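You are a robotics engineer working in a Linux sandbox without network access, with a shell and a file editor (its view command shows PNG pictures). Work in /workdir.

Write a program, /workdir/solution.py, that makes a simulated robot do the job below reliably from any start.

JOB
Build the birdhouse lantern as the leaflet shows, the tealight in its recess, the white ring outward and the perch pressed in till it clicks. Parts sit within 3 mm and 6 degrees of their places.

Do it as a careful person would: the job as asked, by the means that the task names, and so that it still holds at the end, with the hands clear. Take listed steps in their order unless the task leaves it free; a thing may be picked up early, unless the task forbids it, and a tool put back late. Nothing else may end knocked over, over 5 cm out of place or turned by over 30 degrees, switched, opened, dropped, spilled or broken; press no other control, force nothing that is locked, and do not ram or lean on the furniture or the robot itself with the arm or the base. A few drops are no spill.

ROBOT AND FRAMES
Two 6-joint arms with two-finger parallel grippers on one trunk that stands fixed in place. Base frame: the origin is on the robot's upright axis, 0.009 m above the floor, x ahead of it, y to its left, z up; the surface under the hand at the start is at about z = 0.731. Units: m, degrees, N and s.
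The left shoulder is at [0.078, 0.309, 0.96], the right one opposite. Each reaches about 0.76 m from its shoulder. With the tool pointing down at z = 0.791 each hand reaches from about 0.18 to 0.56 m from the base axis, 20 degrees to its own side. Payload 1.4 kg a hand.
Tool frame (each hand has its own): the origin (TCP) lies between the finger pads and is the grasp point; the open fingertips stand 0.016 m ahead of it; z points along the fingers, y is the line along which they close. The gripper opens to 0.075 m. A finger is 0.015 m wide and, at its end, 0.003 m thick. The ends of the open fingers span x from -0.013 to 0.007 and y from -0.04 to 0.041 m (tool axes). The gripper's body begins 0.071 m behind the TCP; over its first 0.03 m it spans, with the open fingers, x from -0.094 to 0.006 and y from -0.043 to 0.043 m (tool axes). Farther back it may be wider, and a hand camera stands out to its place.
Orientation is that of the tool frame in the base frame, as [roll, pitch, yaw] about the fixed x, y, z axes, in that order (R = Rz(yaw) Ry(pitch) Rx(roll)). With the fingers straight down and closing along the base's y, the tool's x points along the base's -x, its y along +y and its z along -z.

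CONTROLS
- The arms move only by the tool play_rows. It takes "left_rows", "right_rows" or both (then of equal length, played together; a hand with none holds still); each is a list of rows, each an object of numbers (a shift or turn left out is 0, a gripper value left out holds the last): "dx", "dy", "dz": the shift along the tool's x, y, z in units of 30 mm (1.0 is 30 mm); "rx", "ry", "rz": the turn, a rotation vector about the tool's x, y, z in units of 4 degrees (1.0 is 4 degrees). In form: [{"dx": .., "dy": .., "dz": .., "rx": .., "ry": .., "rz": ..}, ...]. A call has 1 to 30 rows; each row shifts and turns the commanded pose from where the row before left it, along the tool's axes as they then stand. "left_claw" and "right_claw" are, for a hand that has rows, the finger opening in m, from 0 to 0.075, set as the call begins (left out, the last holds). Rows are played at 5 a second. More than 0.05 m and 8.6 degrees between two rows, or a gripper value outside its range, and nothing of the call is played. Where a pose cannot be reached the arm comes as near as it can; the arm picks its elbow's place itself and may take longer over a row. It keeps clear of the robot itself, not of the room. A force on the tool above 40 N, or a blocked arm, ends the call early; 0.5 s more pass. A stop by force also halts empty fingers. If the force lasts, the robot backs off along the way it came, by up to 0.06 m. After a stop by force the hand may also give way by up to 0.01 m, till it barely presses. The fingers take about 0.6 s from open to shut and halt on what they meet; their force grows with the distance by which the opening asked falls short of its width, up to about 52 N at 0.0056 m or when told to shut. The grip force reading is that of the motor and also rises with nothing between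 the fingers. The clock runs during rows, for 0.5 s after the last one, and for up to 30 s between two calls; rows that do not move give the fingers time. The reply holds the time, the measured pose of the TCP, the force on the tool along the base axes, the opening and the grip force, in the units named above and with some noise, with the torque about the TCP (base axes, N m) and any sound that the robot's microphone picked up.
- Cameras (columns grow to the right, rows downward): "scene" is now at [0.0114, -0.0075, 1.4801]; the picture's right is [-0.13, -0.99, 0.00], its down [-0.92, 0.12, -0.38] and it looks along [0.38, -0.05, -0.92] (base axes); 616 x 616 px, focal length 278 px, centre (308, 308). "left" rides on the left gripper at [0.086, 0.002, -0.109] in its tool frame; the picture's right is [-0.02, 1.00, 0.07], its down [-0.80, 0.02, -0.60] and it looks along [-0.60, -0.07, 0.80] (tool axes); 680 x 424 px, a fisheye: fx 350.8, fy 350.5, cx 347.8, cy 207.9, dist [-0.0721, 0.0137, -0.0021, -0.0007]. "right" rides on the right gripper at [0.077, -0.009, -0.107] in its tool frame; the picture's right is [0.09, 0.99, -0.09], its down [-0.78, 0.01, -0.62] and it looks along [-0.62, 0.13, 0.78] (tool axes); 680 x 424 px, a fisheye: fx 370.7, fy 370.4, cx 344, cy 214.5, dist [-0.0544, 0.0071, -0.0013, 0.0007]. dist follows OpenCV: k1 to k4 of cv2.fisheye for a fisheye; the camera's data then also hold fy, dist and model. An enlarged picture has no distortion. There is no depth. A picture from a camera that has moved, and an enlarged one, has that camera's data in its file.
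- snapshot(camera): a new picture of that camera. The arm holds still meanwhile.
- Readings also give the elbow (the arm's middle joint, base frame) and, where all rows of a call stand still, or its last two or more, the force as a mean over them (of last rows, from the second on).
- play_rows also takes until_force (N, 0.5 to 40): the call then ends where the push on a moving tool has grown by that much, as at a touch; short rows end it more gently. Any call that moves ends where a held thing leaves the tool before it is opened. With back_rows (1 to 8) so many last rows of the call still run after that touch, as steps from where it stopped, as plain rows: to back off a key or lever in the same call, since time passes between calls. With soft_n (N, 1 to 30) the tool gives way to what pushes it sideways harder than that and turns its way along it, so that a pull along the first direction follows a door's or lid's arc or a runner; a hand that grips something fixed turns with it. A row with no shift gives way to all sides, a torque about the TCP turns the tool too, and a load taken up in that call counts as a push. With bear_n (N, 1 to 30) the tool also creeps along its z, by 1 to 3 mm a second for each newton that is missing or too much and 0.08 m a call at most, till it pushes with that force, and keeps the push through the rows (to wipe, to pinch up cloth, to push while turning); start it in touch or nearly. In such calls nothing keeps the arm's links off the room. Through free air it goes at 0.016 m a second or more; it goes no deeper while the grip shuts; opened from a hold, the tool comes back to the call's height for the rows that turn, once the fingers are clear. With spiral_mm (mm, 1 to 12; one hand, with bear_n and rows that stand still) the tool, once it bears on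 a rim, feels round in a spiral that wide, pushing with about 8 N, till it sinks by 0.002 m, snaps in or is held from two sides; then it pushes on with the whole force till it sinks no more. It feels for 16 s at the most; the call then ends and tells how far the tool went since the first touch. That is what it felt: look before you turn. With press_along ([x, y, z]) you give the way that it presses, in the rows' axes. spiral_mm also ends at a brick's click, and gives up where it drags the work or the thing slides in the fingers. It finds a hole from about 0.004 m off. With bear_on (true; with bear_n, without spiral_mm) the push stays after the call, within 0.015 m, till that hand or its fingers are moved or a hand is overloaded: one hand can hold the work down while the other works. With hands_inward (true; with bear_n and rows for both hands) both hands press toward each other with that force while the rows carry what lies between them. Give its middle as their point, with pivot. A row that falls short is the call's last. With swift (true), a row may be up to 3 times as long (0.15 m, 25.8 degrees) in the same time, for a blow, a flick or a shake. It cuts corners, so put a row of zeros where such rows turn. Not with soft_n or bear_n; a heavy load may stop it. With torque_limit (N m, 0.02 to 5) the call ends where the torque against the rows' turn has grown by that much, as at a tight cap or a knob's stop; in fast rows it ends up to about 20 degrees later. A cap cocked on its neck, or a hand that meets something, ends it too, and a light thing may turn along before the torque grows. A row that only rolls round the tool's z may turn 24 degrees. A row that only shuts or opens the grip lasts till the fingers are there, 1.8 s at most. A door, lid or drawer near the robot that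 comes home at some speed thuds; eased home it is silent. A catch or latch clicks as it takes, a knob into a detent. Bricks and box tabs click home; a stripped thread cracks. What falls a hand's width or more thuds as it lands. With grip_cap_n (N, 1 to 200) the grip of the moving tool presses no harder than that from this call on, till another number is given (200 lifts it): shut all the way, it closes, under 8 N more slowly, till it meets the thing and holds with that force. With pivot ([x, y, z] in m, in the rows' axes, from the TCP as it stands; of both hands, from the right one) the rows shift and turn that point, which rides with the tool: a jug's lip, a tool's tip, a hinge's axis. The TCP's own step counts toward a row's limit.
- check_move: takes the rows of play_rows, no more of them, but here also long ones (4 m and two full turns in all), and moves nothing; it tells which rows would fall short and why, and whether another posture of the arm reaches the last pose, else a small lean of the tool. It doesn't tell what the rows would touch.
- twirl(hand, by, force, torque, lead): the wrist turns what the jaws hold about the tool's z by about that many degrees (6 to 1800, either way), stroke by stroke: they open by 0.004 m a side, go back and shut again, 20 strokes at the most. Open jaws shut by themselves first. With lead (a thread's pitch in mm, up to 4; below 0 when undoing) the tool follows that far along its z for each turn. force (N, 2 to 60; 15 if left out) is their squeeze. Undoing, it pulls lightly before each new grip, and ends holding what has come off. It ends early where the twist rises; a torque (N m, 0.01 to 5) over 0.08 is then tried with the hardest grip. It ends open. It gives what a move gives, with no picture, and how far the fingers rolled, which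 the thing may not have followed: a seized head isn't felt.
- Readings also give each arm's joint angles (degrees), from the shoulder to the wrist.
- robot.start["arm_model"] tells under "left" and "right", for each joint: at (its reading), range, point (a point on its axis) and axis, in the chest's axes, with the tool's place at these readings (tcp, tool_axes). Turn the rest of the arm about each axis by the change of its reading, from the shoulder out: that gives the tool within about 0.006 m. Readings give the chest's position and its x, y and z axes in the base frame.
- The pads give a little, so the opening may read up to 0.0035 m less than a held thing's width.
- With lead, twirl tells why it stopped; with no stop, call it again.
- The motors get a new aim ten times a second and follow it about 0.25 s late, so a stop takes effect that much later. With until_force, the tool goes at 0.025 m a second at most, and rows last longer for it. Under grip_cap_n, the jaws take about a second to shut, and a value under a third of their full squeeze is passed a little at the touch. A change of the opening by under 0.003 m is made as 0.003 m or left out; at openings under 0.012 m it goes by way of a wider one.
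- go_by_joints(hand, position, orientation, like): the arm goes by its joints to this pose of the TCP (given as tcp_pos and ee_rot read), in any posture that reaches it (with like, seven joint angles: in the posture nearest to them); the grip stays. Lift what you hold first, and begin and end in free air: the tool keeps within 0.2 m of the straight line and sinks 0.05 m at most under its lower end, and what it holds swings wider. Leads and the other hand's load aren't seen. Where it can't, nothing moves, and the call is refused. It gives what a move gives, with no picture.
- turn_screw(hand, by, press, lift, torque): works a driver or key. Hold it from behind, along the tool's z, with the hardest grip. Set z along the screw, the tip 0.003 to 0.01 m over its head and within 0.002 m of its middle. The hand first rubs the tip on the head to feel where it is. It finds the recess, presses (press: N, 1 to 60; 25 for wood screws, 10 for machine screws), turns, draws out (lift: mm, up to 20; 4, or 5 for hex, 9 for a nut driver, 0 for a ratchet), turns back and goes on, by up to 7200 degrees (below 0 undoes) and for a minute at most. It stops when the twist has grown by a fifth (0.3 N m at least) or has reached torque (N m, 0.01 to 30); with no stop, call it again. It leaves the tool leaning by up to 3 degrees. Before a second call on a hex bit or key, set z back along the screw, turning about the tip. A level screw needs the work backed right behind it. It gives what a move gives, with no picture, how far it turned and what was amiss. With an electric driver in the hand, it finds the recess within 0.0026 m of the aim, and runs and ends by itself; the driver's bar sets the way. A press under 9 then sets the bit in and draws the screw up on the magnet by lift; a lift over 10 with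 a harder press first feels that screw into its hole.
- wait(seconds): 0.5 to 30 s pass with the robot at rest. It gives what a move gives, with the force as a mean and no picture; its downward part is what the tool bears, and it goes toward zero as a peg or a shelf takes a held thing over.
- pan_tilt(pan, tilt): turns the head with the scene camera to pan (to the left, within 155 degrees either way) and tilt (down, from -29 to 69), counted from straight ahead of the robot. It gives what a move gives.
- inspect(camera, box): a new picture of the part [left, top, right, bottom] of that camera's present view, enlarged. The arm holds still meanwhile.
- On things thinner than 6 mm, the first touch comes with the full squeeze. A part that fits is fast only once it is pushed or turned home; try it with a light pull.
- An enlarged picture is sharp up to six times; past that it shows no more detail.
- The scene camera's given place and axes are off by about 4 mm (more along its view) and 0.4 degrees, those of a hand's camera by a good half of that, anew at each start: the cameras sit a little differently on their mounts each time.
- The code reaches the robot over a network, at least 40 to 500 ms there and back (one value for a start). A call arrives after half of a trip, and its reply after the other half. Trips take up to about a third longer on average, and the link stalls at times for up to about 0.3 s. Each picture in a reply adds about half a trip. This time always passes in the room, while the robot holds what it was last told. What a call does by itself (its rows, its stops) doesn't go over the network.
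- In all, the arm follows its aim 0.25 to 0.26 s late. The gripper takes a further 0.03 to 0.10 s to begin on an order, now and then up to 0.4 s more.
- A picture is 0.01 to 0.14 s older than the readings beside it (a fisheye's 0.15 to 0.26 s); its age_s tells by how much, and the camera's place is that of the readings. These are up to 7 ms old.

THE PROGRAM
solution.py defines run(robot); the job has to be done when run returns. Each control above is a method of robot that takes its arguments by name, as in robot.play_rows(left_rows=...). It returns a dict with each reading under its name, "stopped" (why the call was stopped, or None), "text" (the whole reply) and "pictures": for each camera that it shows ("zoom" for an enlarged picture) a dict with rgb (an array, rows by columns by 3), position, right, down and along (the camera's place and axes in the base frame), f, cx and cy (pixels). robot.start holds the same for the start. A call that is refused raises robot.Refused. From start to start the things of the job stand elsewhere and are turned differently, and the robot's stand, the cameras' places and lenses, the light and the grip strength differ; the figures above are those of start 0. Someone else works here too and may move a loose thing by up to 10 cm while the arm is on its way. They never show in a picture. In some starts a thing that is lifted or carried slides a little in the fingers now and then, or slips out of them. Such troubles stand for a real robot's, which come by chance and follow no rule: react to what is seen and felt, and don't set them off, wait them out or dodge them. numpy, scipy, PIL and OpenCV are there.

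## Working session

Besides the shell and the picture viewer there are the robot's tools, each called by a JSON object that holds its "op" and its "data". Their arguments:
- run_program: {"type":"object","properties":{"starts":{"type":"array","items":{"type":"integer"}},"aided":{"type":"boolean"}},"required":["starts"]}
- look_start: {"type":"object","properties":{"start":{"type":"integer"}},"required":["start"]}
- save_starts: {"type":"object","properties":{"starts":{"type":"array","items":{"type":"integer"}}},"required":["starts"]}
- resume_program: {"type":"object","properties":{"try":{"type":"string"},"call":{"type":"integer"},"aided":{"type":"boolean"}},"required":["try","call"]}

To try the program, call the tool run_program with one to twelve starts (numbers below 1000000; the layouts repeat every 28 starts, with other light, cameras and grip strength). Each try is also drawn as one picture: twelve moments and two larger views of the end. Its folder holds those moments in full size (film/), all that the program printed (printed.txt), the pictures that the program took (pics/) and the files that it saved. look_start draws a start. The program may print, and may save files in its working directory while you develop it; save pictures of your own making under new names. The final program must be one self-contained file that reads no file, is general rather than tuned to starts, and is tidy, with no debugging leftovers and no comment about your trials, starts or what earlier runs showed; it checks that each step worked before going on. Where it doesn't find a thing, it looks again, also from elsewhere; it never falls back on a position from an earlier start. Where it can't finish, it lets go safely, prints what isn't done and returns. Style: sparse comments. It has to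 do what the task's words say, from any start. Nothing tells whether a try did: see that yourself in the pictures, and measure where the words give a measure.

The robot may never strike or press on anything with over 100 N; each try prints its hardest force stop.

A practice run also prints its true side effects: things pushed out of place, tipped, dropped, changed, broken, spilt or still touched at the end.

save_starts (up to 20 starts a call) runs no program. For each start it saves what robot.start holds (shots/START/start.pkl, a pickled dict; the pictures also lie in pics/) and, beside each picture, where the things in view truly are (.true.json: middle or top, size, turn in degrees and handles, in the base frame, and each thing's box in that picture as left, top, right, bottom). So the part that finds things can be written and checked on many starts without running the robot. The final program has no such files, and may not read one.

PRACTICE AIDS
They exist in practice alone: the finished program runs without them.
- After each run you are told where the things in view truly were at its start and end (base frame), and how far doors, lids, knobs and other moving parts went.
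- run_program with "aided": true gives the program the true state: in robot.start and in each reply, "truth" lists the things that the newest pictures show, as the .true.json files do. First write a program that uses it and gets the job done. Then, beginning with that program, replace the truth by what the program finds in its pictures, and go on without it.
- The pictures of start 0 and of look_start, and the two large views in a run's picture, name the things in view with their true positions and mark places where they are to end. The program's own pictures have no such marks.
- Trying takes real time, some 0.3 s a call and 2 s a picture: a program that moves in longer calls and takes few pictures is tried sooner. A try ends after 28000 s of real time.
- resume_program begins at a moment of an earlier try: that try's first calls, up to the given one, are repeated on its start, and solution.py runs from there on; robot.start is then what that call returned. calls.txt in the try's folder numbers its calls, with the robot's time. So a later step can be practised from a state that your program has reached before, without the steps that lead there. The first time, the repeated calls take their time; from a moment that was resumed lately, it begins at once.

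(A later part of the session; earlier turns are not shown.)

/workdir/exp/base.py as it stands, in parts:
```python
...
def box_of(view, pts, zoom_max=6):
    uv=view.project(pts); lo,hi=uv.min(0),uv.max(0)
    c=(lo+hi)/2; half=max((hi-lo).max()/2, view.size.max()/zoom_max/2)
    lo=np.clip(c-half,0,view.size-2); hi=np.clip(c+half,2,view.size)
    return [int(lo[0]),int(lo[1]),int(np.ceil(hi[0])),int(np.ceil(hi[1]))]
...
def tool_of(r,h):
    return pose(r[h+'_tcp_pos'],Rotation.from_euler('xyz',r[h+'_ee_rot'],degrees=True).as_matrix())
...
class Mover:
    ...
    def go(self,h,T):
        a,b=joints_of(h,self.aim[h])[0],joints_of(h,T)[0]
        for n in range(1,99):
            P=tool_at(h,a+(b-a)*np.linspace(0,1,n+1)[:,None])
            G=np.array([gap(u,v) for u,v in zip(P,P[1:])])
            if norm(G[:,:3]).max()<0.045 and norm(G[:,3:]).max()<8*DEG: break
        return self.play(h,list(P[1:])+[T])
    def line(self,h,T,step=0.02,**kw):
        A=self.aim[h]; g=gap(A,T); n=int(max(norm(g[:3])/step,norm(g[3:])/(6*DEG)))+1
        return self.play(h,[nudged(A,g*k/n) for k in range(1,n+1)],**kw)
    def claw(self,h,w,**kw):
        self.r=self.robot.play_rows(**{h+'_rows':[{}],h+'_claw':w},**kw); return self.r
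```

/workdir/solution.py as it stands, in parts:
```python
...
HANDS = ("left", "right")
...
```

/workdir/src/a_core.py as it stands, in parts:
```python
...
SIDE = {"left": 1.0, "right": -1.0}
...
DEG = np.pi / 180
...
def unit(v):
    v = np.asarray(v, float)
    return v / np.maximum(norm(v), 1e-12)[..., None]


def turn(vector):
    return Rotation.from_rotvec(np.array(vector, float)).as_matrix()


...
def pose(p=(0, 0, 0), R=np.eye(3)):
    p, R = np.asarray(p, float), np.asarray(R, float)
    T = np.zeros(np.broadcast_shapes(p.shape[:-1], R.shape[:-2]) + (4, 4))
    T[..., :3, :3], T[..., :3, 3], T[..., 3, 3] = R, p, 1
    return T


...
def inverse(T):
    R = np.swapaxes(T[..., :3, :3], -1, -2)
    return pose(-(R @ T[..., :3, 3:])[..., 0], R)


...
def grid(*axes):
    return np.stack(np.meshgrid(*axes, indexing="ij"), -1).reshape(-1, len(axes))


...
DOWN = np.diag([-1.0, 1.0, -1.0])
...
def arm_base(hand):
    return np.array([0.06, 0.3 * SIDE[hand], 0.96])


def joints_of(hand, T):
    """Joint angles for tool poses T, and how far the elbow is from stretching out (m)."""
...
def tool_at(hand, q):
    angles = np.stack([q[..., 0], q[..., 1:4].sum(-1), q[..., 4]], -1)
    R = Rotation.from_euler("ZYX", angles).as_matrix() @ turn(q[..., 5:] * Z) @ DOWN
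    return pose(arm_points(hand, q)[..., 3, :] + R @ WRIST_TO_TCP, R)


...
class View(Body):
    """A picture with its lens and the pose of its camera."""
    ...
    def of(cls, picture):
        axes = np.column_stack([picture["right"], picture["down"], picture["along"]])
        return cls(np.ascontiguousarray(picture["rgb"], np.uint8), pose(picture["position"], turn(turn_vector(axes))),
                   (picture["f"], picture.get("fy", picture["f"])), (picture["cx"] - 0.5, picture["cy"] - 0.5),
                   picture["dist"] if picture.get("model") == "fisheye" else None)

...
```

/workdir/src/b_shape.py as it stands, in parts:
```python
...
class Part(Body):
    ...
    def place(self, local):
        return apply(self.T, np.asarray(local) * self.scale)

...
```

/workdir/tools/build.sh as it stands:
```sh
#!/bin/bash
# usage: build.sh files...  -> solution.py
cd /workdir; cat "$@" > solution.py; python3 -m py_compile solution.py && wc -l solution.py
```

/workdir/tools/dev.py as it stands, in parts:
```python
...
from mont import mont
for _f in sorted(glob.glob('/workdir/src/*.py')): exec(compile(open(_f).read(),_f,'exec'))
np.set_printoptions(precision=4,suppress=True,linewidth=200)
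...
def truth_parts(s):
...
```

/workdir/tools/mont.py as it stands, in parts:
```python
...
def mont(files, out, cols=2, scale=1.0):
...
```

View /workdir/start0/pics/000_scene.png

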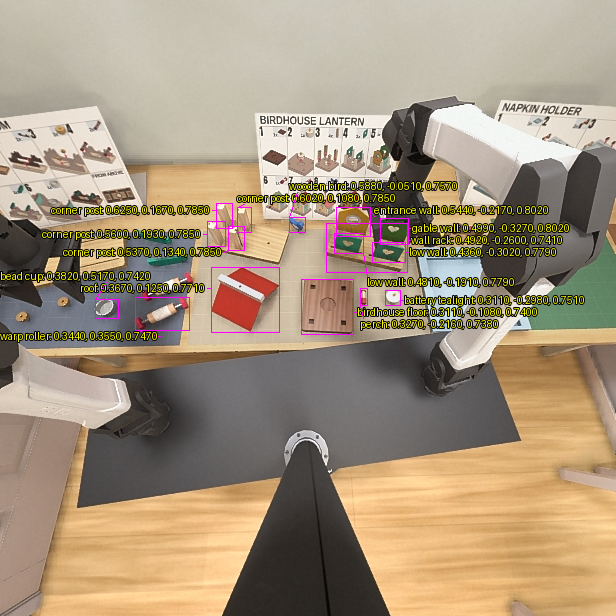

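```bash
cd /workdir && cat tmp/feas.py tmp/finger.py exp/survey.py; cat shots/0/pics/000_scene.true.json | python3 -c "
import json,sys
d=json.load(sys.stdin)
for t in d['things']: print(t)
"; ls runs; ls runs/017_start0 runs/017_start0/pics
```

```text
exec(open('/workdir/tools/dev.py').read())
def truth_parts(s):
    T=json.load(open(f'shots/{s}/pics/000_scene.true.json'))['things']
    g=lambda n:[t for t in T if t['name']==n]
    f=g('birdhouse floor')[0]; sc=(f['size'][0]/0.150+f['size'][1]/0.134)/2; z0=f['foot_top_z'][0]
    P={}
    def add(key,shape,c,z,yaw,off=(0,0,0)): P[key]=Part(key,SHAPES[shape],upright([c[0],c[1],z0+z*sc],yaw*DEG)@pose(np.array(off)*sc),sc)
    add('floor','floor',f['centre'],0,f['yaw'])
    ps=g('corner post'); c=np.array([p['centre'] for p in ps]); d=(c[2]+c[3]-c[0]-c[1])
    add('post rack','post rack',c.mean(0),0,np.arctan2(d[1],d[0])/DEG,(0.05,0,0))
    for i,p in enumerate(ps): add(f'post {i}','post',p['centre'],0.016,p['yaw']+180)
    ws=g('low wall')+g('gable wall')+g('entrance wall')
    add('wall rack','wall rack',np.mean([w['centre'] for w in ws],0),0,ws[-1]['yaw'],(0,0.0015,0))
    for k,w in zip(('low wall 0','low wall 1','gable wall','entrance wall'),ws): add(k,w['name'],w['centre'],0.005,w['yaw'],(0,0.003*(w['tilt']>92),0))
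    t=g('roof')[0]; add('roof','roof',t['centre'],0,t['yaw'])
    t=g('wooden bird')[0]; add('bird','bird',t['centre'],0,t['yaw'],(0.002,0,0))
    t=g('battery tealight')[0]; add('tealight','tealight',t['centre'],0,0)
    t=g('perch')[0]; add('perch','perch',t['centre'],0.007,t['yaw']+90,(0.0165,0,0))
    return P,sc,z0
def hand_spheres(w):
    S=[]
    for z,x0,th in ((17,-8,3),(8,-16,5),(0,-23,8),(-10,-33,11),(-20,-44,15),(-30,-57,20),(-45,-92,28),(-60,-94,30)):
        for x in np.linspace(x0,7,2+int((7-x0)/16)):
            for sg in (1,-1): S+=[(x,sg*(w*500+0.5),z,0.5),(x,sg*(w*500+th),z,0.5)]
    S+=[(x,y,-74,14) for x in (-82,-56,-32,-6) for y in (-32,0,32)]
    S+=[(-44,0,z,31) for z in (-100,-125,-150,-170)]+[(x,0,-120,7) for x in (-5,10,25,40,55,70)]+[(90,0,-120,26)]
    return np.array(S)/1000
def clear(h,T,w,obst,z0):
    S=hand_spheres(w); P=apply(T,S[:,:3]); r=S[:,3]
    A=arm_points(h,joints_of(h,T)[0]); L=np.concatenate([A[:,1:2]+(A[:,2:3]-A[:,1:2])*np.linspace(0,1,6)[:,None],A[:,3:]],1)
    P=np.concatenate([P,L],1); r=np.r_[r,[0.04]*7]
    mg=np.where(r>0.002,0.008,0.0015)
    d=P[...,2]-z0-r-np.where(r>0.002,0.01,0)
    d=np.minimum(d,np.maximum(P[...,0]-0.15,P[...,2]-0.893)-r)
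    for o in obst:
        l=o.local(P); k=np.all((l>o.shape.low-0.05)&(l<o.shape.high+0.05),-1)
        if k.any(): d[k]=np.minimum(d[k],o.shape.distance(l[k])*o.scale-np.broadcast_to(r,k.shape)[k])
    return (d-mg).min(-1)
def grasps(kind,s):
    spec={'post':((0,90,180,270),[(0,0,72),(0,0,62)],20),'low wall':((0,180),[(x,0,74) for x in(-15,0,15)],4),'gable wall':((0,180),[(0,0,112),(-20,0,102),(20,0,102)],4),
      'tealight':(range(0,360,15),[(0,0,22),(0,0,17)],38),'roof':((90,270),[(0,0,68),(0,0,64)],16),'bird':((0,180),[(3,0,34),(3,0,27)],12),'perch':((0,180),[(-32,0,12)],16)}
    az,pts,w=spec[kind.replace('entrance','gable')]
    L=[(pose(np.array(p)*s/1000,turn(Z*a*DEG)@DOWN@turn(Y*ph*DEG)),ph) for a in az for p in pts for ph in range(-100,101,10)]
    return np.array([l[0] for l in L]),np.array([l[1] for l in L]),w*s/1000
def ok(h,T,G,w,obst,z0,lift,room=3):
    A=T@G; up=shifted(A,Z*lift); back=A@pose([0,0,-0.035])
    k=(np.minimum(np.minimum(joint_room(h,A),joint_room(h,up)),np.maximum(joint_room(h,back),joint_room(h,shifted(A,Z*0.035))))>room*DEG)
    if k.any(): k[k]=clear(h,A[k],w+0.014,obst,z0)>0
    return k
def seats(F,s):
    at=lambda x,y,z,yaw:F@upright(np.array([x,y,z])*s/1000,yaw*DEG)
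    return {'tealight':[at(0,0,10.5,a) for a in range(0,360,15)],'post':[at(x,y,16,180+90*i) for i,(x,y) in enumerate(SOCKETS)],
     'low wall':[at(50,0,16,90),at(-50,0,16,90)],'gable':[at(0,-42,16,0),at(0,42,16,180)],'roof':[at(0,0,88.8,0),at(0,0,88.8,180)],'bird':[at(0,0,152.8,0),at(0,0,152.8,180)],
     'perch':[at(0,-44,62,90),at(0,44,62,-90)]}
if __name__=='__main__':
  FLIP=upright([0,0,0],np.pi)
  for st in range(28):
    P,s,z0=truth_parts(st); S=seats(P['floor'].T,s); out=[]
    def test(key,kind,targets,l0,l1,skip=()):
        G,ph,w=grasps(kind,s); obst=[p for k,p in P.items() if k!=key and k not in skip]; best=None; pk=pl=''
        for h in HANDS:
            a=ok(h,P[key].T,G,w,obst,z0,l0); b=np.any([ok(h,T,G,w,obst,z0,l1) for T in targets],0)
            pk+=h[0] if a.any() else ''; pl+=h[0] if b.any() else ''
            if (a&b).any():
                c=abs(ph[a&b]).min()
                if best is None or c<best[0]: best=(c,h[0])
        return f'{best[1]}{best[0]}' if best else f'[{pk.upper() or "X"}>{pl.upper() or "X"}]'
    out.append('T:'+test('tealight','tealight',S['tealight'],0.03,0.03)); P['tealight'].T=S['tealight'][0]
    tab=[[test(f'post {i}','post',[T],0.025,0.025,[f'post {k}' for k in range(4)]) for T in S['post']] for i in range(4)]
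    cost=lambda x:1000+1000*x.count('X') if x[0]=='[' else int(x[1:])
    perm=min(itertools.permutations(range(4)),key=lambda p:sum(cost(tab[i][p[i]]) for i in range(4)))
    out.append('P:'+','.join(tab[i][perm[i]] for i in range(4)))
    for i in range(4): P[f'post {i}'].T=S['post'][i]
    tab=[[test(f'low wall {i}','low wall',[T,T@FLIP],0.025,0.09) for T in S['low wall']] for i in range(2)]
    perm=min(itertools.permutations(range(2)),key=lambda p:sum(cost(tab[i][p[i]]) for i in range(2)))
    out.append('L:'+','.join(tab[i][perm[i]] for i in range(2)))
    for i in range(2): P[f'low wall {i}'].T=S['low wall'][i]
    for e in (0,1):
        keep={k:p.T for k,p in P.items()}
        o='E:'+test('entrance wall','entrance wall',[S['gable'][e]],0.025,0.09)+' G:'+test('gable wall','gable wall',[S['gable'][1-e],S['gable'][1-e]@FLIP],0.025,0.09)
        P['entrance wall'].T=S['gable'][e]; P['gable wall'].T=S['gable'][1-e]
        o+=' p:'+test('perch','perch',[S['perch'][e]@pose(R=turn(X*a*DEG)) for a in (0,60,-60)],0.03,0.0)
        if e: r=test('roof','roof',S['roof'],0.03,0.03)
        P['roof'].T=S['roof'][0]
        o+=' B:'+test('bird','bird',[S['bird'][e]],0.03,0.02); out.append('{'+o+'}')
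        for k in P: P[k].T=keep[k]
    print(st,*out,'R:'+r,flush=True)
exec(open('/workdir/tools/dev.py').read())
def make(t0=2.0,t1=2.8,t2=6,z2=-9,t3=22,i3=2.4,a=1.0,b=2.4,x1=-8,x2=-30):
    face=[(4,-38),(4,14),(2,16),(-4,16),(x1,13.5),(x2,-7),(-55,-29),(-71,-38)]
    back=[(i3,-38),(t3,-38),(t2,z2),(t1,14),(t0,16),(0.3,16),(0,14)]
    out={}
    for name,sg in (('finger',1),('thumb',-1)):
        R=turn([sg*b*DEG,0,-sg*a*DEG])
        out[name]=Shape([Prism(face,*sorted((-sg*0.6,-sg*2.2)),None,SIDEWAYS@R.T),Prism(back,*sorted((sg*2,sg*4.5)),None,[sg*Y,Z,sg*X])])
    return out
items=[];M0=[]
for f in sorted(glob.glob('runs/017_start*/data.pkl')):
    d=pickle.load(open(f,'rb')); L=[]; cam=Body(np.eye(4))
    for h,r,p in d['fingers']:
        v=View.of(p); v.put(inverse(tool_of(r,h))@v.T); v.ride(cam); w=r[h+'_grip_width']
        L+=[(v,Part('finger',pose(Y*w/2)),[]),(v,Part('thumb',pose(-Y*w/2)),[])]
    items.append((L,{cam:cam.doubt([2,2,3,.25,.25,.25],v.T)}))
shapefit(make,'t0 t1 t2 z2 t3 i3 a b x1',items,(2,2,1.5,1,.7,.5,.3,.3,.2,.2))
E=np.array([gap(np.eye(4),list(D)[0].T) for L,D in items])
for e in E: print(mm(e))
print(mm(E.mean(0)))
ims=[]
for k in (0,5,10):
    for j in (0,2):
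        v=items[k][0][j][0]; v.rgb=((v.rgb/255.)**0.55*255).astype('u1'); ims.append(overlay(v,[items[k][0][j][1],items[k][0][j+1][1]],zoom=0.8)[80:420])
mont(ims[::2]+ims[1::2],'tmp/a.png',3)
def run(robot):
    import time
    t=time.time()
    m=Mover(robot)
    data={'start':dict(robot.start),'tiles':[],'fingers':[]}
    for h in HANDS: m.go(h,park(h))
    p=robot.snapshot(camera='scene')['pictures']['scene']; sc=View(p); data['scene']=p
    for x in (0.33,0.68):
        for y in (-0.36,0,0.36):
            data['tiles'].append(robot.inspect(camera='scene',box=box_of(sc,np.array([x,y,0.76])+cube*[0.18,0.18,0.02]))['pictures']['zoom'])
    for h,w in (('left',0.075),('left',0.02)):
        r=m.claw(h,w)
        data['fingers'].append((h,r,robot.inspect(camera=h,box=[190,100,490,400])['pictures']['zoom']))
    pickle.dump(data,open('data.pkl','wb'))
{'name': 'birdhouse floor', 'centre': [0.311, -0.108, 0.74], 'size': [0.16, 0.143, 0.017], 'yaw': 170.0, 'tilt': 0, 'foot_top_z': [0.731, 0.748], 'box': [301, 279, 353, 334]}
{'name': 'corner post', 'centre': [0.56, 0.193, 0.785], 'size': [0.021, 0.021, 0.097], 'yaw': 153.0, 'tilt': 0, 'foot_top_z': [0.736, 0.833], 'box': [207, 221, 225, 246]}
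{'name': 'corner post', 'centre': [0.625, 0.167, 0.785], 'size': [0.021, 0.021, 0.097], 'yaw': 159.0, 'tilt': 0, 'foot_top_z': [0.736, 0.833], 'box': [216, 203, 232, 228]}
{'name': 'corner post', 'centre': [0.537, 0.134, 0.785], 'size': [0.021, 0.021, 0.097], 'yaw': 69.0, 'tilt': 0, 'foot_top_z': [0.736, 0.833], 'box': [228, 226, 244, 250]}
{'name': 'corner post', 'centre': [0.602, 0.108, 0.785], 'size': [0.021, 0.021, 0.097], 'yaw': 162.0, 'tilt': 0, 'foot_top_z': [0.736, 0.833], 'box': [237, 207, 251, 232]}
{'name': 'entrance wall', 'centre': [0.544, -0.217, 0.802], 'size': [0.094, 0.132, 0.004], 'yaw': -112.0, 'tilt': 93, 'foot_top_z': [0.736, 0.868], 'box': [336, 207, 370, 236]}
{'name': 'low wall', 'centre': [0.481, -0.191, 0.779], 'size': [0.077, 0.085, 0.004], 'yaw': 68.0, 'tilt': 89, 'foot_top_z': [0.736, 0.822], 'box': [334, 233, 363, 253]}
{'name': 'low wall', 'centre': [0.436, -0.302, 0.779], 'size': [0.077, 0.085, 0.004], 'yaw': 68.0, 'tilt': 89, 'foot_top_z': [0.736, 0.822], 'box': [372, 242, 405, 262]}
{'name': 'gable wall', 'centre': [0.499, -0.327, 0.802], 'size': [0.094, 0.132, 0.004], 'yaw': -112.0, 'tilt': 93, 'foot_top_z': [0.736, 0.868], 'box': [380, 218, 408, 244]}
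{'name': 'roof', 'centre': [0.367, 0.125, 0.771], 'size': [0.162, 0.134, 0.08], 'yaw': -35.0, 'tilt': 0, 'foot_top_z': [0.731, 0.811], 'box': [211, 267, 279, 332]}
{'name': 'wooden bird', 'centre': [0.588, -0.051, 0.757], 'size': [0.054, 0.014, 0.052], 'yaw': -135.0, 'tilt': 0, 'foot_top_z': [0.731, 0.783], 'box': [289, 217, 305, 232]}
{'name': 'battery tealight', 'centre': [0.311, -0.298, 0.751], 'size': [0.04, 0.04, 0.039], 'yaw': 70.0, 'tilt': 0, 'foot_top_z': [0.731, 0.77], 'box': [385, 290, 400, 305]}
{'name': 'perch', 'centre': [0.327, -0.216, 0.738], 'size': [0.017, 0.015, 0.05], 'yaw': -100.0, 'tilt': 90, 'foot_top_z': [0.731, 0.746], 'box': [360, 288, 367, 305]}
{'name': 'wall rack', 'centre': [0.492, -0.26, 0.741], 'size': [0.234, 0.117, 0.02], 'yaw': -112.0, 'tilt': 0, 'foot_top_z': [0.731, 0.751], 'box': [326, 223, 407, 272]}
{'name': 'warp roller', 'centre': [0.344, 0.355, 0.747], 'size': [0.033, 0.137, 0.033], 'yaw': 22.0, 'tilt': 0, 'foot_top_z': [0.731, 0.764], 'box': [135, 297, 189, 330]}
{'name': 'bead cup', 'centre': [0.382, 0.517, 0.742], 'size': [0.05, 0.05, 0.021], 'yaw': -46.0, 'tilt': 0, 'foot_top_z': [0.731, 0.752], 'box': [95, 299, 118, 318]}
003_start1
004_start0
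006_start0
007_start0
007_start28
007_start5
008_start0
009_start0
010_start0
011_start0
012_start0
013_start0
014_start1
015_start1
016_start2
017_start0
017_start1
017_start10
017_start11
017_start15
017_start18
017_start2
017_start20
017_start26
017_start3
017_start6
017_start9
runs/017_start0:
calls.txt
data.pkl
film
film.png
pics
printed.txt
solution.py

runs/017_start0/pics:
000_left.json
000_left.png
000_right.json
000_right.png
000_scene.json
000_scene.png
003_scene.json
003_scene.png
004_zoom.json
004_zoom.png
005_zoom.json
005_zoom.png
006_zoom.json
006_zoom.png
007_zoom.json
007_zoom.png
008_zoom.json
008_zoom.png
009_zoom.json
009_zoom.png
011_zoom.json
011_zoom.png
013_zoom.json
013_zoom.png
```

```bash
cd /workdir && cat tools/mont.py && python3 tools/mont.py tmp/a.png 3 0.9 runs/017_start0/pics/009_zoom.png runs/017_start0/pics/008_zoom.png runs/017_start0/pics/007_zoom.png runs/017_start0/pics/006_zoom.png runs/017_start0/pics/005_zoom.png runs/017_start0/pics/004_zoom.png; cat runs/017_start0/calls.txt
```

```text
import sys, cv2, numpy as np
def mont(files, out, cols=2, scale=1.0):
    ims=[cv2.imread(f) if isinstance(f,str) else f for f in files]
    ims=[cv2.resize(i,None,fx=scale,fy=scale,interpolation=cv2.INTER_AREA if scale<1 else cv2.INTER_CUBIC) for i in ims]
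    h=max(i.shape[0] for i in ims); w=max(i.shape[1] for i in ims)
    rows=(len(ims)+cols-1)//cols
    M=np.zeros((rows*h,cols*w,3),np.uint8)
    for k,i in enumerate(ims):
        M[(k//cols)*h:(k//cols)*h+i.shape[0],(k%cols)*w:(k%cols)*w+i.shape[1]]=i
    cv2.imwrite(out,M)
if __name__=="__main__":
    mont(sys.argv[4:],sys.argv[1],int(sys.argv[2]),float(sys.argv[3]))
1 2.4 s play_rows
2 5.0 s play_rows
3 5.1 s snapshot
4 5.2 s inspect
5 5.3 s inspect
6 5.4 s inspect
7 5.5 s inspect
8 5.7 s inspect
9 5.8 s inspect
10 6.6 s play_rows
11 6.7 s inspect
12 7.9 s play_rows
13 8.0 s inspect
```

View /workdir/tmp/a.png

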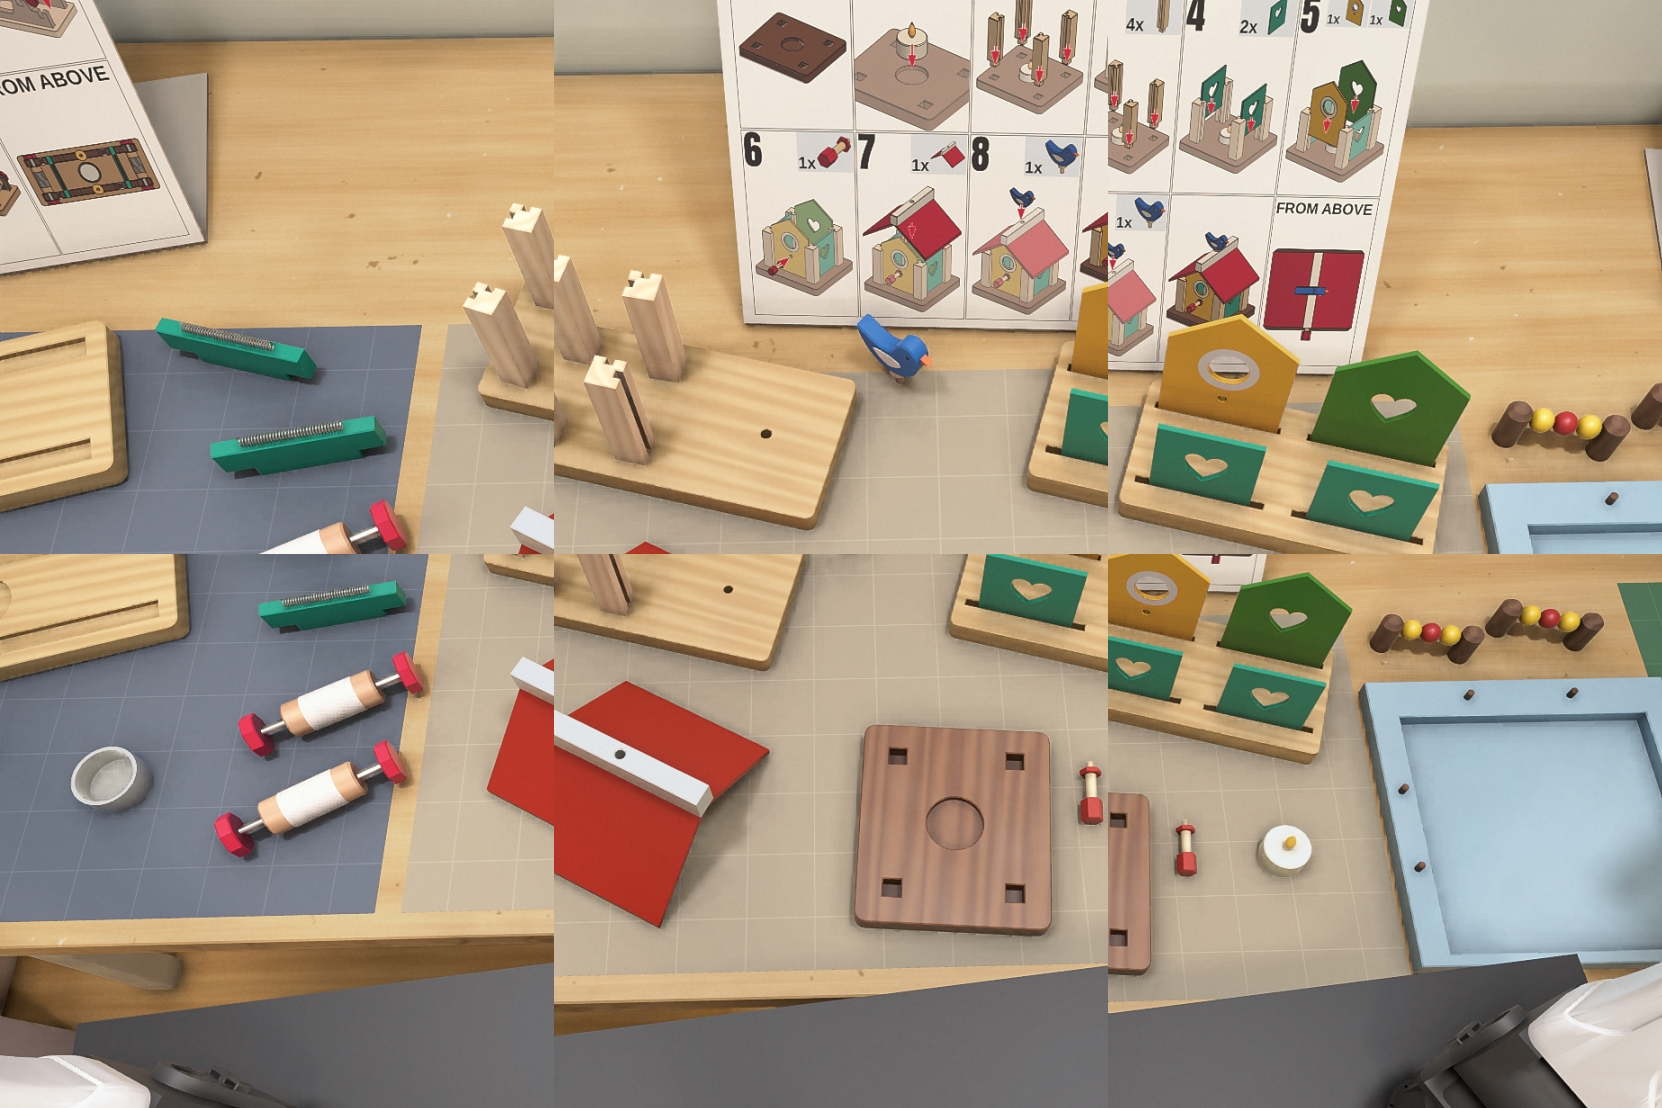

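```bash
cd /workdir && head -8 old/dev.py; sed -e "s#/workdir/tools/dev.py#/workdir/old/dev.py#" tmp/feas.py > old/feas.py; sed -i "s#/workdir/src/\*.py#/workdir/old/src0/*.py#" old/dev.py; time python3 old/feas.py
```

```text
import sys,glob,pickle,json,os,time
sys.path.insert(0,'/workdir/tools')
from mont import mont
for _f in sorted(glob.glob('/workdir/src/*.py')): exec(compile(open(_f).read(),_f,'exec'))
np.set_printoptions(precision=4,suppress=True,linewidth=200)
def tool_of(r,h):
    return pose(r[h+'_tcp_pos'],Rotation.from_euler('xyz',r[h+'_ee_rot'],degrees=True).as_matrix())
def loadpic(path):
0 T:[R>X] P:l20,l30,l30,r60 L:r0,r0 {E:r10 G:r0 p:[X>LR] B:r30} {E:r0 G:r0 p:[X>R] B:[R>LR]} R:l10
1 T:[LR>X] P:l0,l0,l0,l0 L:l0,r0 {E:[L>LR] G:r30 p:[LR>L] B:l0} {E:l70 G:r30 p:l0 B:l0} R:l10
2 T:[L>X] P:l0,l30,l30,l30 L:[X>LR],[X>LR] {E:[X>LR] G:[X>LR] p:[X>LR] B:r10} {E:[X>LR] G:[X>LR] p:[X>R] B:[R>LR]} R:l20
3 T:[R>X] P:r0,r0,r0,r0 L:l20,r20 {E:[X>LR] G:r30 p:l0 B:r0} {E:[X>LR] G:r30 p:l0 B:r0} R:r20
4 T:[LR>X] P:l0,l0,l0,l0 L:r0,r0 {E:[L>LR] G:[X>LR] p:[X>LR] B:[X>LR]} {E:l60 G:[X>LR] p:[X>LR] B:[X>LR]} R:l10
5 T:[LR>X] P:l0,l30,l0,l30 L:r10,r10 {E:[L>LR] G:[X>LR] p:[R>LR] B:r10} {E:l60 G:[X>LR] p:[R>R] B:r10} R:l10
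6 T:[LR>X] P:l50,[X>LR],l40,[X>LR] L:[R>L],r0 {E:[R>R] G:r10 p:[X>R] B:r20} {E:r10 G:r10 p:[X>LR] B:[LR>R]} R:l30
7 T:[LR>X] P:r30,l20,l10,l0 L:r20,r30 {E:r20 G:[R>LR] p:[X>LR] B:[L>LR]} {E:[R>LR] G:[R>LR] p:[X>LR] B:l40} R:l30
8 T:[LR>X] P:l30,l30,l20,l30 L:r10,r30 {E:r30 G:r10 p:[X>LR] B:l30} {E:[R>LR] G:r30 p:[X>LR] B:[LR>LR]} R:l10
9 T:[L>X] P:l30,l0,l30,l0 L:l0,[L>L] {E:l10 G:l10 p:[L>L] B:[L>L]} {E:l10 G:l10 p:[L>LR] B:[L>L]} R:l0
10 T:[LR>X] P:l0,l20,l0,l30 L:[X>LR],[X>LR] {E:[X>LR] G:[X>LR] p:[X>LR] B:[R>LR]} {E:[X>LR] G:[X>LR] p:[X>LR] B:[R>LR]} R:l20
11 T:[X>X] P:[L>LR],l30,l50,l40 L:r0,r20 {E:r20 G:r20 p:[X>LR] B:[X>R]} {E:[R>R] G:r10 p:[X>R] B:[X>R]} R:r10
12 T:[LR>X] P:l20,l0,l0,l0 L:l30,r30 {E:[X>LR] G:[X>LR] p:[X>LR] B:l20} {E:[X>LR] G:[X>LR] p:[X>L] B:[L>LR]} R:l10
13 T:[LR>X] P:l0,l0,l0,l0 L:l50,[X>LR] {E:[X>LR] G:l80 p:[X>LR] B:l30} {E:[X>LR] G:l80 p:[X>LR] B:[L>LR]} R:l0
14 T:[LR>X] P:l10,l30,l20,l30 L:[R>L],r40 {E:r50 G:[R>LR] p:[X>LR] B:[LR>LR]} {E:[R>LR] G:[R>LR] p:[X>LR] B:l20} R:l10
15 T:[R>X] P:r40,r0,r0,r10 L:[X>LR],[R>LR] {E:r70 G:[X>R] p:l40 B:r20} {E:[R>R] G:[X>R] p:[LR>R] B:[LR>R]} R:l40
16 T:[L>X] P:l0,l20,l0,l20 L:l50,r0 {E:[X>LR] G:[X>LR] p:[X>LR] B:l20} {E:[X>LR] G:[X>LR] p:[X>LR] B:l20} R:l0
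17 T:[X>X] P:l0,r10,r0,r0 L:r0,r0 {E:r0 G:r0 p:[X>LR] B:[R>LR]} {E:r0 G:r0 p:[X>LR] B:[R>LR]} R:l30
18 T:[LR>X] P:r0,r10,r20,r40 L:[X>R],[X>R] {E:[X>LR] G:[X>LR] p:[LR>LR] B:[LR>LR]} {E:[X>LR] G:[X>LR] p:r40 B:l40} R:[L>R]
19 T:[LR>X] P:l0,l0,l0,l0 L:r0,r0 {E:r0 G:r0 p:[X>LR] B:r20} {E:r0 G:r0 p:[X>LR] B:r0} R:l10
20 T:[LR>X] P:l20,l30,r60,[L>LR] L:r10,[R>X] {E:[R>LR] G:r20 p:l40 B:[X>LR]} {E:[R>LR] G:r40 p:r40 B:[X>LR]} R:r30
21 T:[LR>X] P:l60,[X>LR],l50,[X>LR] L:r0,[R>L] {E:r20 G:r20 p:[X>LR] B:[LR>R]} {E:[R>R] G:r20 p:[X>R] B:r20} R:l40
22 T:[X>X] P:l0,l0,l0,l20 L:[L>LR],[X>LR] {E:[X>LR] G:[X>LR] p:[X>LR] B:r20} {E:[X>LR] G:[X>LR] p:[X>LR] B:[R>LR]} R:l10
23 T:[LR>X] P:l20,l20,l0,l0 L:l40,r0 {E:r20 G:r30 p:[X>LR] B:[LR>R]} {E:[LR>R] G:r20 p:[X>R] B:[LR>R]} R:l20
24 T:[R>X] P:l30,l50,r60,[X>LR] L:r10,r10 {E:r0 G:[R>LR] p:[X>LR] B:[LR>LR]} {E:r30 G:r0 p:[X>LR] B:l30} R:[L>R]
25 T:[R>X] P:[LR>LR],l20,l40,l20 L:r0,r60 {E:r10 G:r20 p:r0 B:[X>R]} {E:[R>R] G:r10 p:r0 B:[X>R]} R:l60
26 T:[X>X] P:l0,l10,l0,l0 L:r0,r0 {E:[R>LR] G:r0 p:[X>LR] B:[X>LR]} {E:r30 G:r0 p:[X>X] B:[X>LR]} R:l0
27 T:[LR>X] P:l0,l10,l0,l0 L:r0,r0 {E:r10 G:r0 p:[R>LR] B:[L>LR]} {E:r10 G:r0 p:[R>LR] B:[L>LR]} R:l10
real	1m8.014s
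user	1m5.326s
sys	0m2.481s
```

```bash
cd /workdir && cat > tools/maps.py <<'E'
exec(open('/workdir/tools/dev.py').read())
ims=[]
col={'floor':(60,80,140),'post rack':(120,190,220),'wall rack':(120,190,220),'post':(0,0,0),'low wall':(150,160,0),'gable wall':(0,140,0),'entrance wall':(0,200,255),'roof':(30,30,200),'bird':(255,80,0),'tealight':(150,150,150),'perch':(200,0,200)}
for s in [int(a) for a in sys.argv[1:]] or range(28):
    P,sc,z0=truth_parts(s); k=300; im=np.full((int(.66*k),int(1.36*k),3),255,'u1')
    px=lambda p:np.stack([(0.68-p[...,1])*k,(0.78-p[...,0])*k],-1).astype('i4')
    for h in HANDS: cv2.circle(im,tuple(map(int,px(arm_base(h)))),int(.52*k),(200,200,200),1);cv2.circle(im,tuple(map(int,px(arm_base(h)))),int(.68*k),(220,220,220),1)
    for p in P.values():
        cv2.fillConvexPoly(im,cv2.convexHull(px(p.corners)),col[p.kind])
    f=P['floor']; a=px(f.place([[-.06,0,0],[.06,0,0]])); cv2.line(im,tuple(map(int,a[0])),tuple(map(int,a[1])),(255,255,255),2)
    for n,v in (('perch',[.05,0,0]),('bird',[.06,0,0]),('entrance wall',[0,-.03,0]),('roof',[0,.07,0])):
        a=px(P[n].place([[0,0,0],v])); cv2.line(im,tuple(map(int,a[0])),tuple(map(int,a[1])),(0,0,0),1)
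    cv2.putText(im,str(s),(3,18),0,0.7,(0,0,0),2); im[-1]=0; im[:,-1]=0; ims.append(im)
mont(ims,'tmp/a.png',4)
E
python3 tools/maps.py
```

```text
(no output)
```

View /workdir/tmp/a.png

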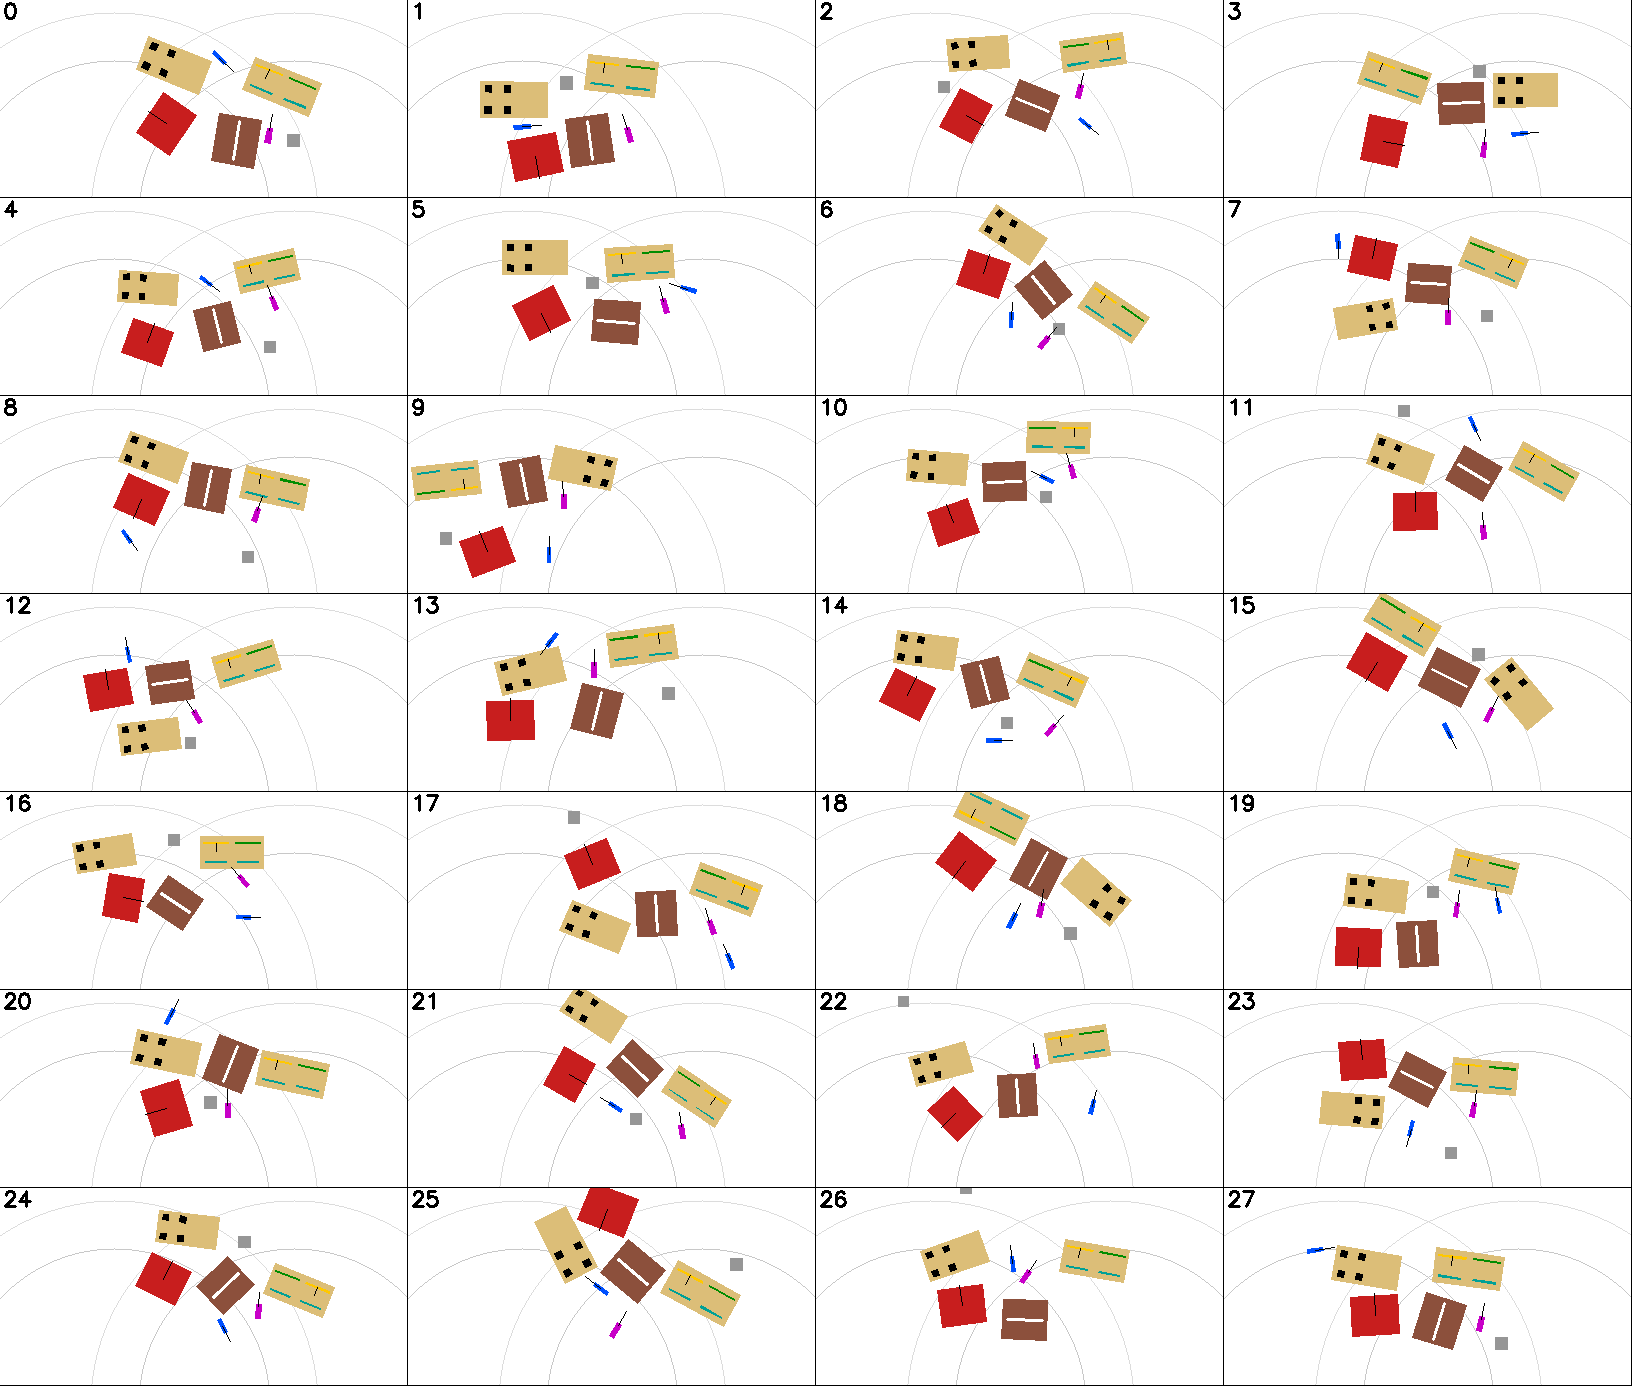

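```bash
cd /workdir && cat tmp/err.py; cat > exp/meet.py <<'E'
def run(robot):
    m=Mover(robot); data={'watch':[],'meet':[],'start':dict(robot.start)}
    house=np.array([0.33,-0.05,0.77])
    for h in HANDS:
        sg=SIDE[h]; cam=inverse(tool_of(robot.start,h))@View.of(robot.start['pictures'][h]).T
        q=grid([75*sg],[-10],[10],np.arange(-90,-9,10),np.arange(-60,61,10),np.arange(-105,106,15))*DEG
        T=tool_at(h,q); C=T@cam; c=np.arccos((unit(house-C[:,:3,3])*C[:,:3,2]).sum(1))+0.3*abs(q[:,4])
        k=c.argmin(); print(h,q[k]/DEG,T[k,:3,3],C[k,:3,3],c[k]/DEG)
        r=m.go(h,T[k])
    for h in HANDS:
        p=robot.snapshot(camera=h)['pictures'][h]
        z=robot.inspect(camera=h,box=box_of(View.of(p),np.array([0.311,-0.108,0.77])+cube*[0.09,0.09,0.05]))['pictures']['zoom']
        data['watch'].append((h,r,p,z))
    sc=robot.snapshot(camera='scene')['pictures']['scene']; data['scene']=sc
    for h in HANDS: m.claw(h,0.02)
    def P(h,d,pitch):
        sg=SIDE[h]; R=turn(Z*-sg*90*DEG)@DOWN@turn(Y*-pitch*DEG)
        return pose(np.array([0.36,sg*d,0.93])-R[:,2]*0.016,R)
    for pitch in (60,):
        for h in HANDS:
            print(h,joints_of(h,P(h,0.05,pitch))[0]/DEG); m.go(h,P(h,0.05,pitch))
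        for d in (0.035,0.025,0.018,0.012,0.008,0.005):
            for h in HANDS:
                r=m.line(h,P(h,d,pitch))
            print(d,r['stopped'],r['left_tcp_pos'],r['right_tcp_pos'],r['text'][:150].split('time')[0])
        robot.inspect(camera='scene',box=box_of(View.of(sc),np.array([0.36,0,0.93])+cube*0.12))
        print(robot.check_move(right_rows=[{'dz':0.1}]*15)['text'][:600])
    pickle.dump(data,open('data.pkl','wb'))
E
tools/build.sh src/a_core.py exp/base.py exp/meet.py
```

```text
exec(open('/workdir/tools/dev.py').read())
def basis(h,M,C,sag=True):
    P,A=joint_axes(h,M); c=C[:3,3]
    J=np.c_[np.cross(A,c-P),A].T
    pts=arm_points(h,joints_of(h,M)[0])
    cm=[(pts[0]+pts[1])/2,(pts[1]+pts[2])/2,(pts[2]+pts[3])/2,apply(M,[-0.03,0,-0.11])]; ms=[1.4,1.0,0.8,0.7]
    first=[0,0,1,2,3,3]
    tau=np.array([sum(m*np.cross(p-P[j],-9.81*Z)@A[j] for m,p in list(zip(ms,cm))[first[j]:]) for j in range(6)])
    mount=np.kron(np.eye(2),M[:3,:3])
    return np.hstack([J,J*tau,mount]),tau
for run in sys.argv[1:]:
  out=[o for o in pickle.load(open(f'tmp/cal_{run}.pkl','rb')) if o[5]>0.85]
  for name,sg,fs in (('offsets',1e-6,1e-3),('sag',0.02,1e-3)):
    sig=np.r_[np.tile(np.r_[[2*DEG]*6,[sg]*6,[0.002]*3,[0.25*DEG]*3],2),[fs]*3,0.5*DEG,0.004]
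    rows=[];ys=[];Ws=[]
    c0=np.mean([o[3][:3,3] for o in out],0)*[1,1,0]+[0,0,0.74]
    for h,M,T0,T1,cov,sup,r in out:
        B=np.zeros((6,41)); k=HANDS.index(h)*18; B[:,k:k+18]=basis(h,M,T0)[0]
        B[:3,36:39]=np.eye(3); B[:,39]=np.r_[np.cross(Z,T0[:3,3]-c0),Z]; B[:3,40]=T0[:3,3]-c0
        rows.append(B);ys.append(gap(T0,T1));Ws.append(np.linalg.inv(cov*0.3+np.diag([0.0005**2]*3+[(0.15*DEG)**2]*3)))
    w=np.ones(len(out))
    for it in range(5):
        H=np.diag(sig**-2.)+sum(k*B.T@W@B for k,B,W in zip(w,rows,Ws)); x=np.linalg.solve(H,sum(k*B.T@W@y for k,B,W,y in zip(w,rows,Ws,ys)))
        chi=np.array([(y-B@x)@W@(y-B@x) for B,W,y in zip(rows,Ws,ys)]); w=1/(1+chi/20)
    print(run,name,'median chi',np.median(chi))
    for k in (0,18): print('  off',(x[k:k+6]/DEG).round(2),'sag d/Nm',(x[k+6:k+12]/DEG).round(2),'mount',mm(x[k+12:k+18]))
  if len(sys.argv)==2:
    for o,B,y,c in zip(out,rows,ys,chi): print(o[0],mm(y-B@x),round(c,1),basis(*o[:3])[1].round(2))
315 solution.py
```

{"op": "run_program", "data": {"starts": [0]}}

```text
start 0: the program ran to its end; ended at 27 s after 25 calls; force stops 0; side effects: none; picture: runs/018_start0/film.png
truly, at the start (base frame, m): birdhouse floor middle [0.311, -0.108, 0.74], turned 170.0 degrees; corner post middle [0.56, 0.193, 0.785], turned 153.0 degrees; corner post middle [0.625, 0.167, 0.785], turned 159.0 degrees; corner post middle [0.537, 0.134, 0.785], turned 69.0 degrees; corner post middle [0.602, 0.108, 0.785], turned 162.0 degrees; entrance wall middle [0.544, -0.217, 0.802], turned -112.0 degrees; low wall middle [0.481, -0.191, 0.779], turned 68.0 degrees; low wall middle [0.436, -0.302, 0.779], turned 68.0 degrees; gable wall middle [0.499, -0.327, 0.802], turned -112.0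 degrees; roof middle [0.367, 0.125, 0.771], turned -35.0 degrees; wooden bird middle [0.588, -0.051, 0.757], turned -135.0 degrees; battery tealight middle [0.311, -0.298, 0.751], turned 70.0 degrees; perch middle [0.327, -0.216, 0.738], turned -100.0 degrees; wall rack middle [0.492, -0.26, 0.741], turned -112.0 degrees; warp roller middle [0.344, 0.355, 0.747], turned 22.0 degrees; bead cup middle [0.382, 0.517, 0.742], turned -46.0 degrees
truly, at the end (base frame, m): birdhouse floor middle [0.311, -0.108, 0.74], turned 170.0 degrees; corner post middle [0.56, 0.193, 0.785], turned 153.0 degrees; corner post middle [0.625, 0.167, 0.785], turned 159.0 degrees; corner post middle [0.537, 0.134, 0.785], turned 69.0 degrees; corner post middle [0.602, 0.108, 0.785], turned 162.0 degrees; entrance wall middle [0.544, -0.217, 0.802], turned -112.0 degrees; low wall middle [0.481, -0.191, 0.779], turned 68.0 degrees; low wall middle [0.436, -0.302, 0.779], turned 68.0 degrees; gable wall middle [0.499, -0.327, 0.802], turned -112.0 degrees; roof middle [0.367, 0.125, 0.771], turned -35.0 degrees; battery tealight middle [0.311, -0.298, 0.751], turned 70.0 degrees; perch middle [0.327, -0.216, 0.738], turned -100.0 degrees; post rack middle [0.562, 0.101, 0.74], turned -111.0 degrees; wall rack middle [0.492, -0.26, 0.741], turned -112.0 degrees; warp roller middle [0.426, 0.345, 0.747], turned 19.0 degrees; warp roller middle [0.344, 0.355, 0.747], turned 22.0 degrees
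left [  75.  -10.   10.  -10.    0. -105.] [0.08937199 0.573828   1.04531746] [0.01143011 0.59993138 1.15798727] 39.79255687141765
right [-75. -10.  10. -10.   0. 105.] [ 0.08937199 -0.573828    1.04531746] [ 0.02131843 -0.60144955  1.15544526] 32.208447949717744
left [-20.82741028   6.65189443  30.45473959 -68.73296747 -54.04082151
 -52.73525913]
right [ 20.82741028   6.65189443  30.45473959 -68.73296747  54.04082151
  52.73525913]
0.035 None [0.3574, 0.0485, 0.9372] [0.3569, -0.0488, 0.9387] 
0.025 None [0.359, 0.0388, 0.9375] [0.3577, -0.0387, 0.938] 
0.018 None [0.3595, 0.0318, 0.9389] [0.3591, -0.0316, 0.9382] 
0.012 None [0.3598, 0.0256, 0.9382] [0.3585, -0.0257, 0.9383] 
0.008 None [0.3595, 0.0216, 0.937] [0.359, -0.0215, 0.9383] 
0.005 None [0.36, 0.0193, 0.9382] [0.3594, -0.0191, 0.9379] 
every row is in reach
```

```bash
cd /workdir && ls runs/018_start0/pics/*.png; python3 tools/mont.py tmp/a.png 3 0.8 $(ls runs/018_start0/pics/*.png | grep -v 000_)
```

```text
runs/018_start0/pics/000_left.png
runs/018_start0/pics/000_right.png
runs/018_start0/pics/000_scene.png
runs/018_start0/pics/004_left.png
runs/018_start0/pics/005_zoom.png
runs/018_start0/pics/006_right.png
runs/018_start0/pics/007_zoom.png
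runs/018_start0/pics/008_scene.png
runs/018_start0/pics/028_zoom.png
```

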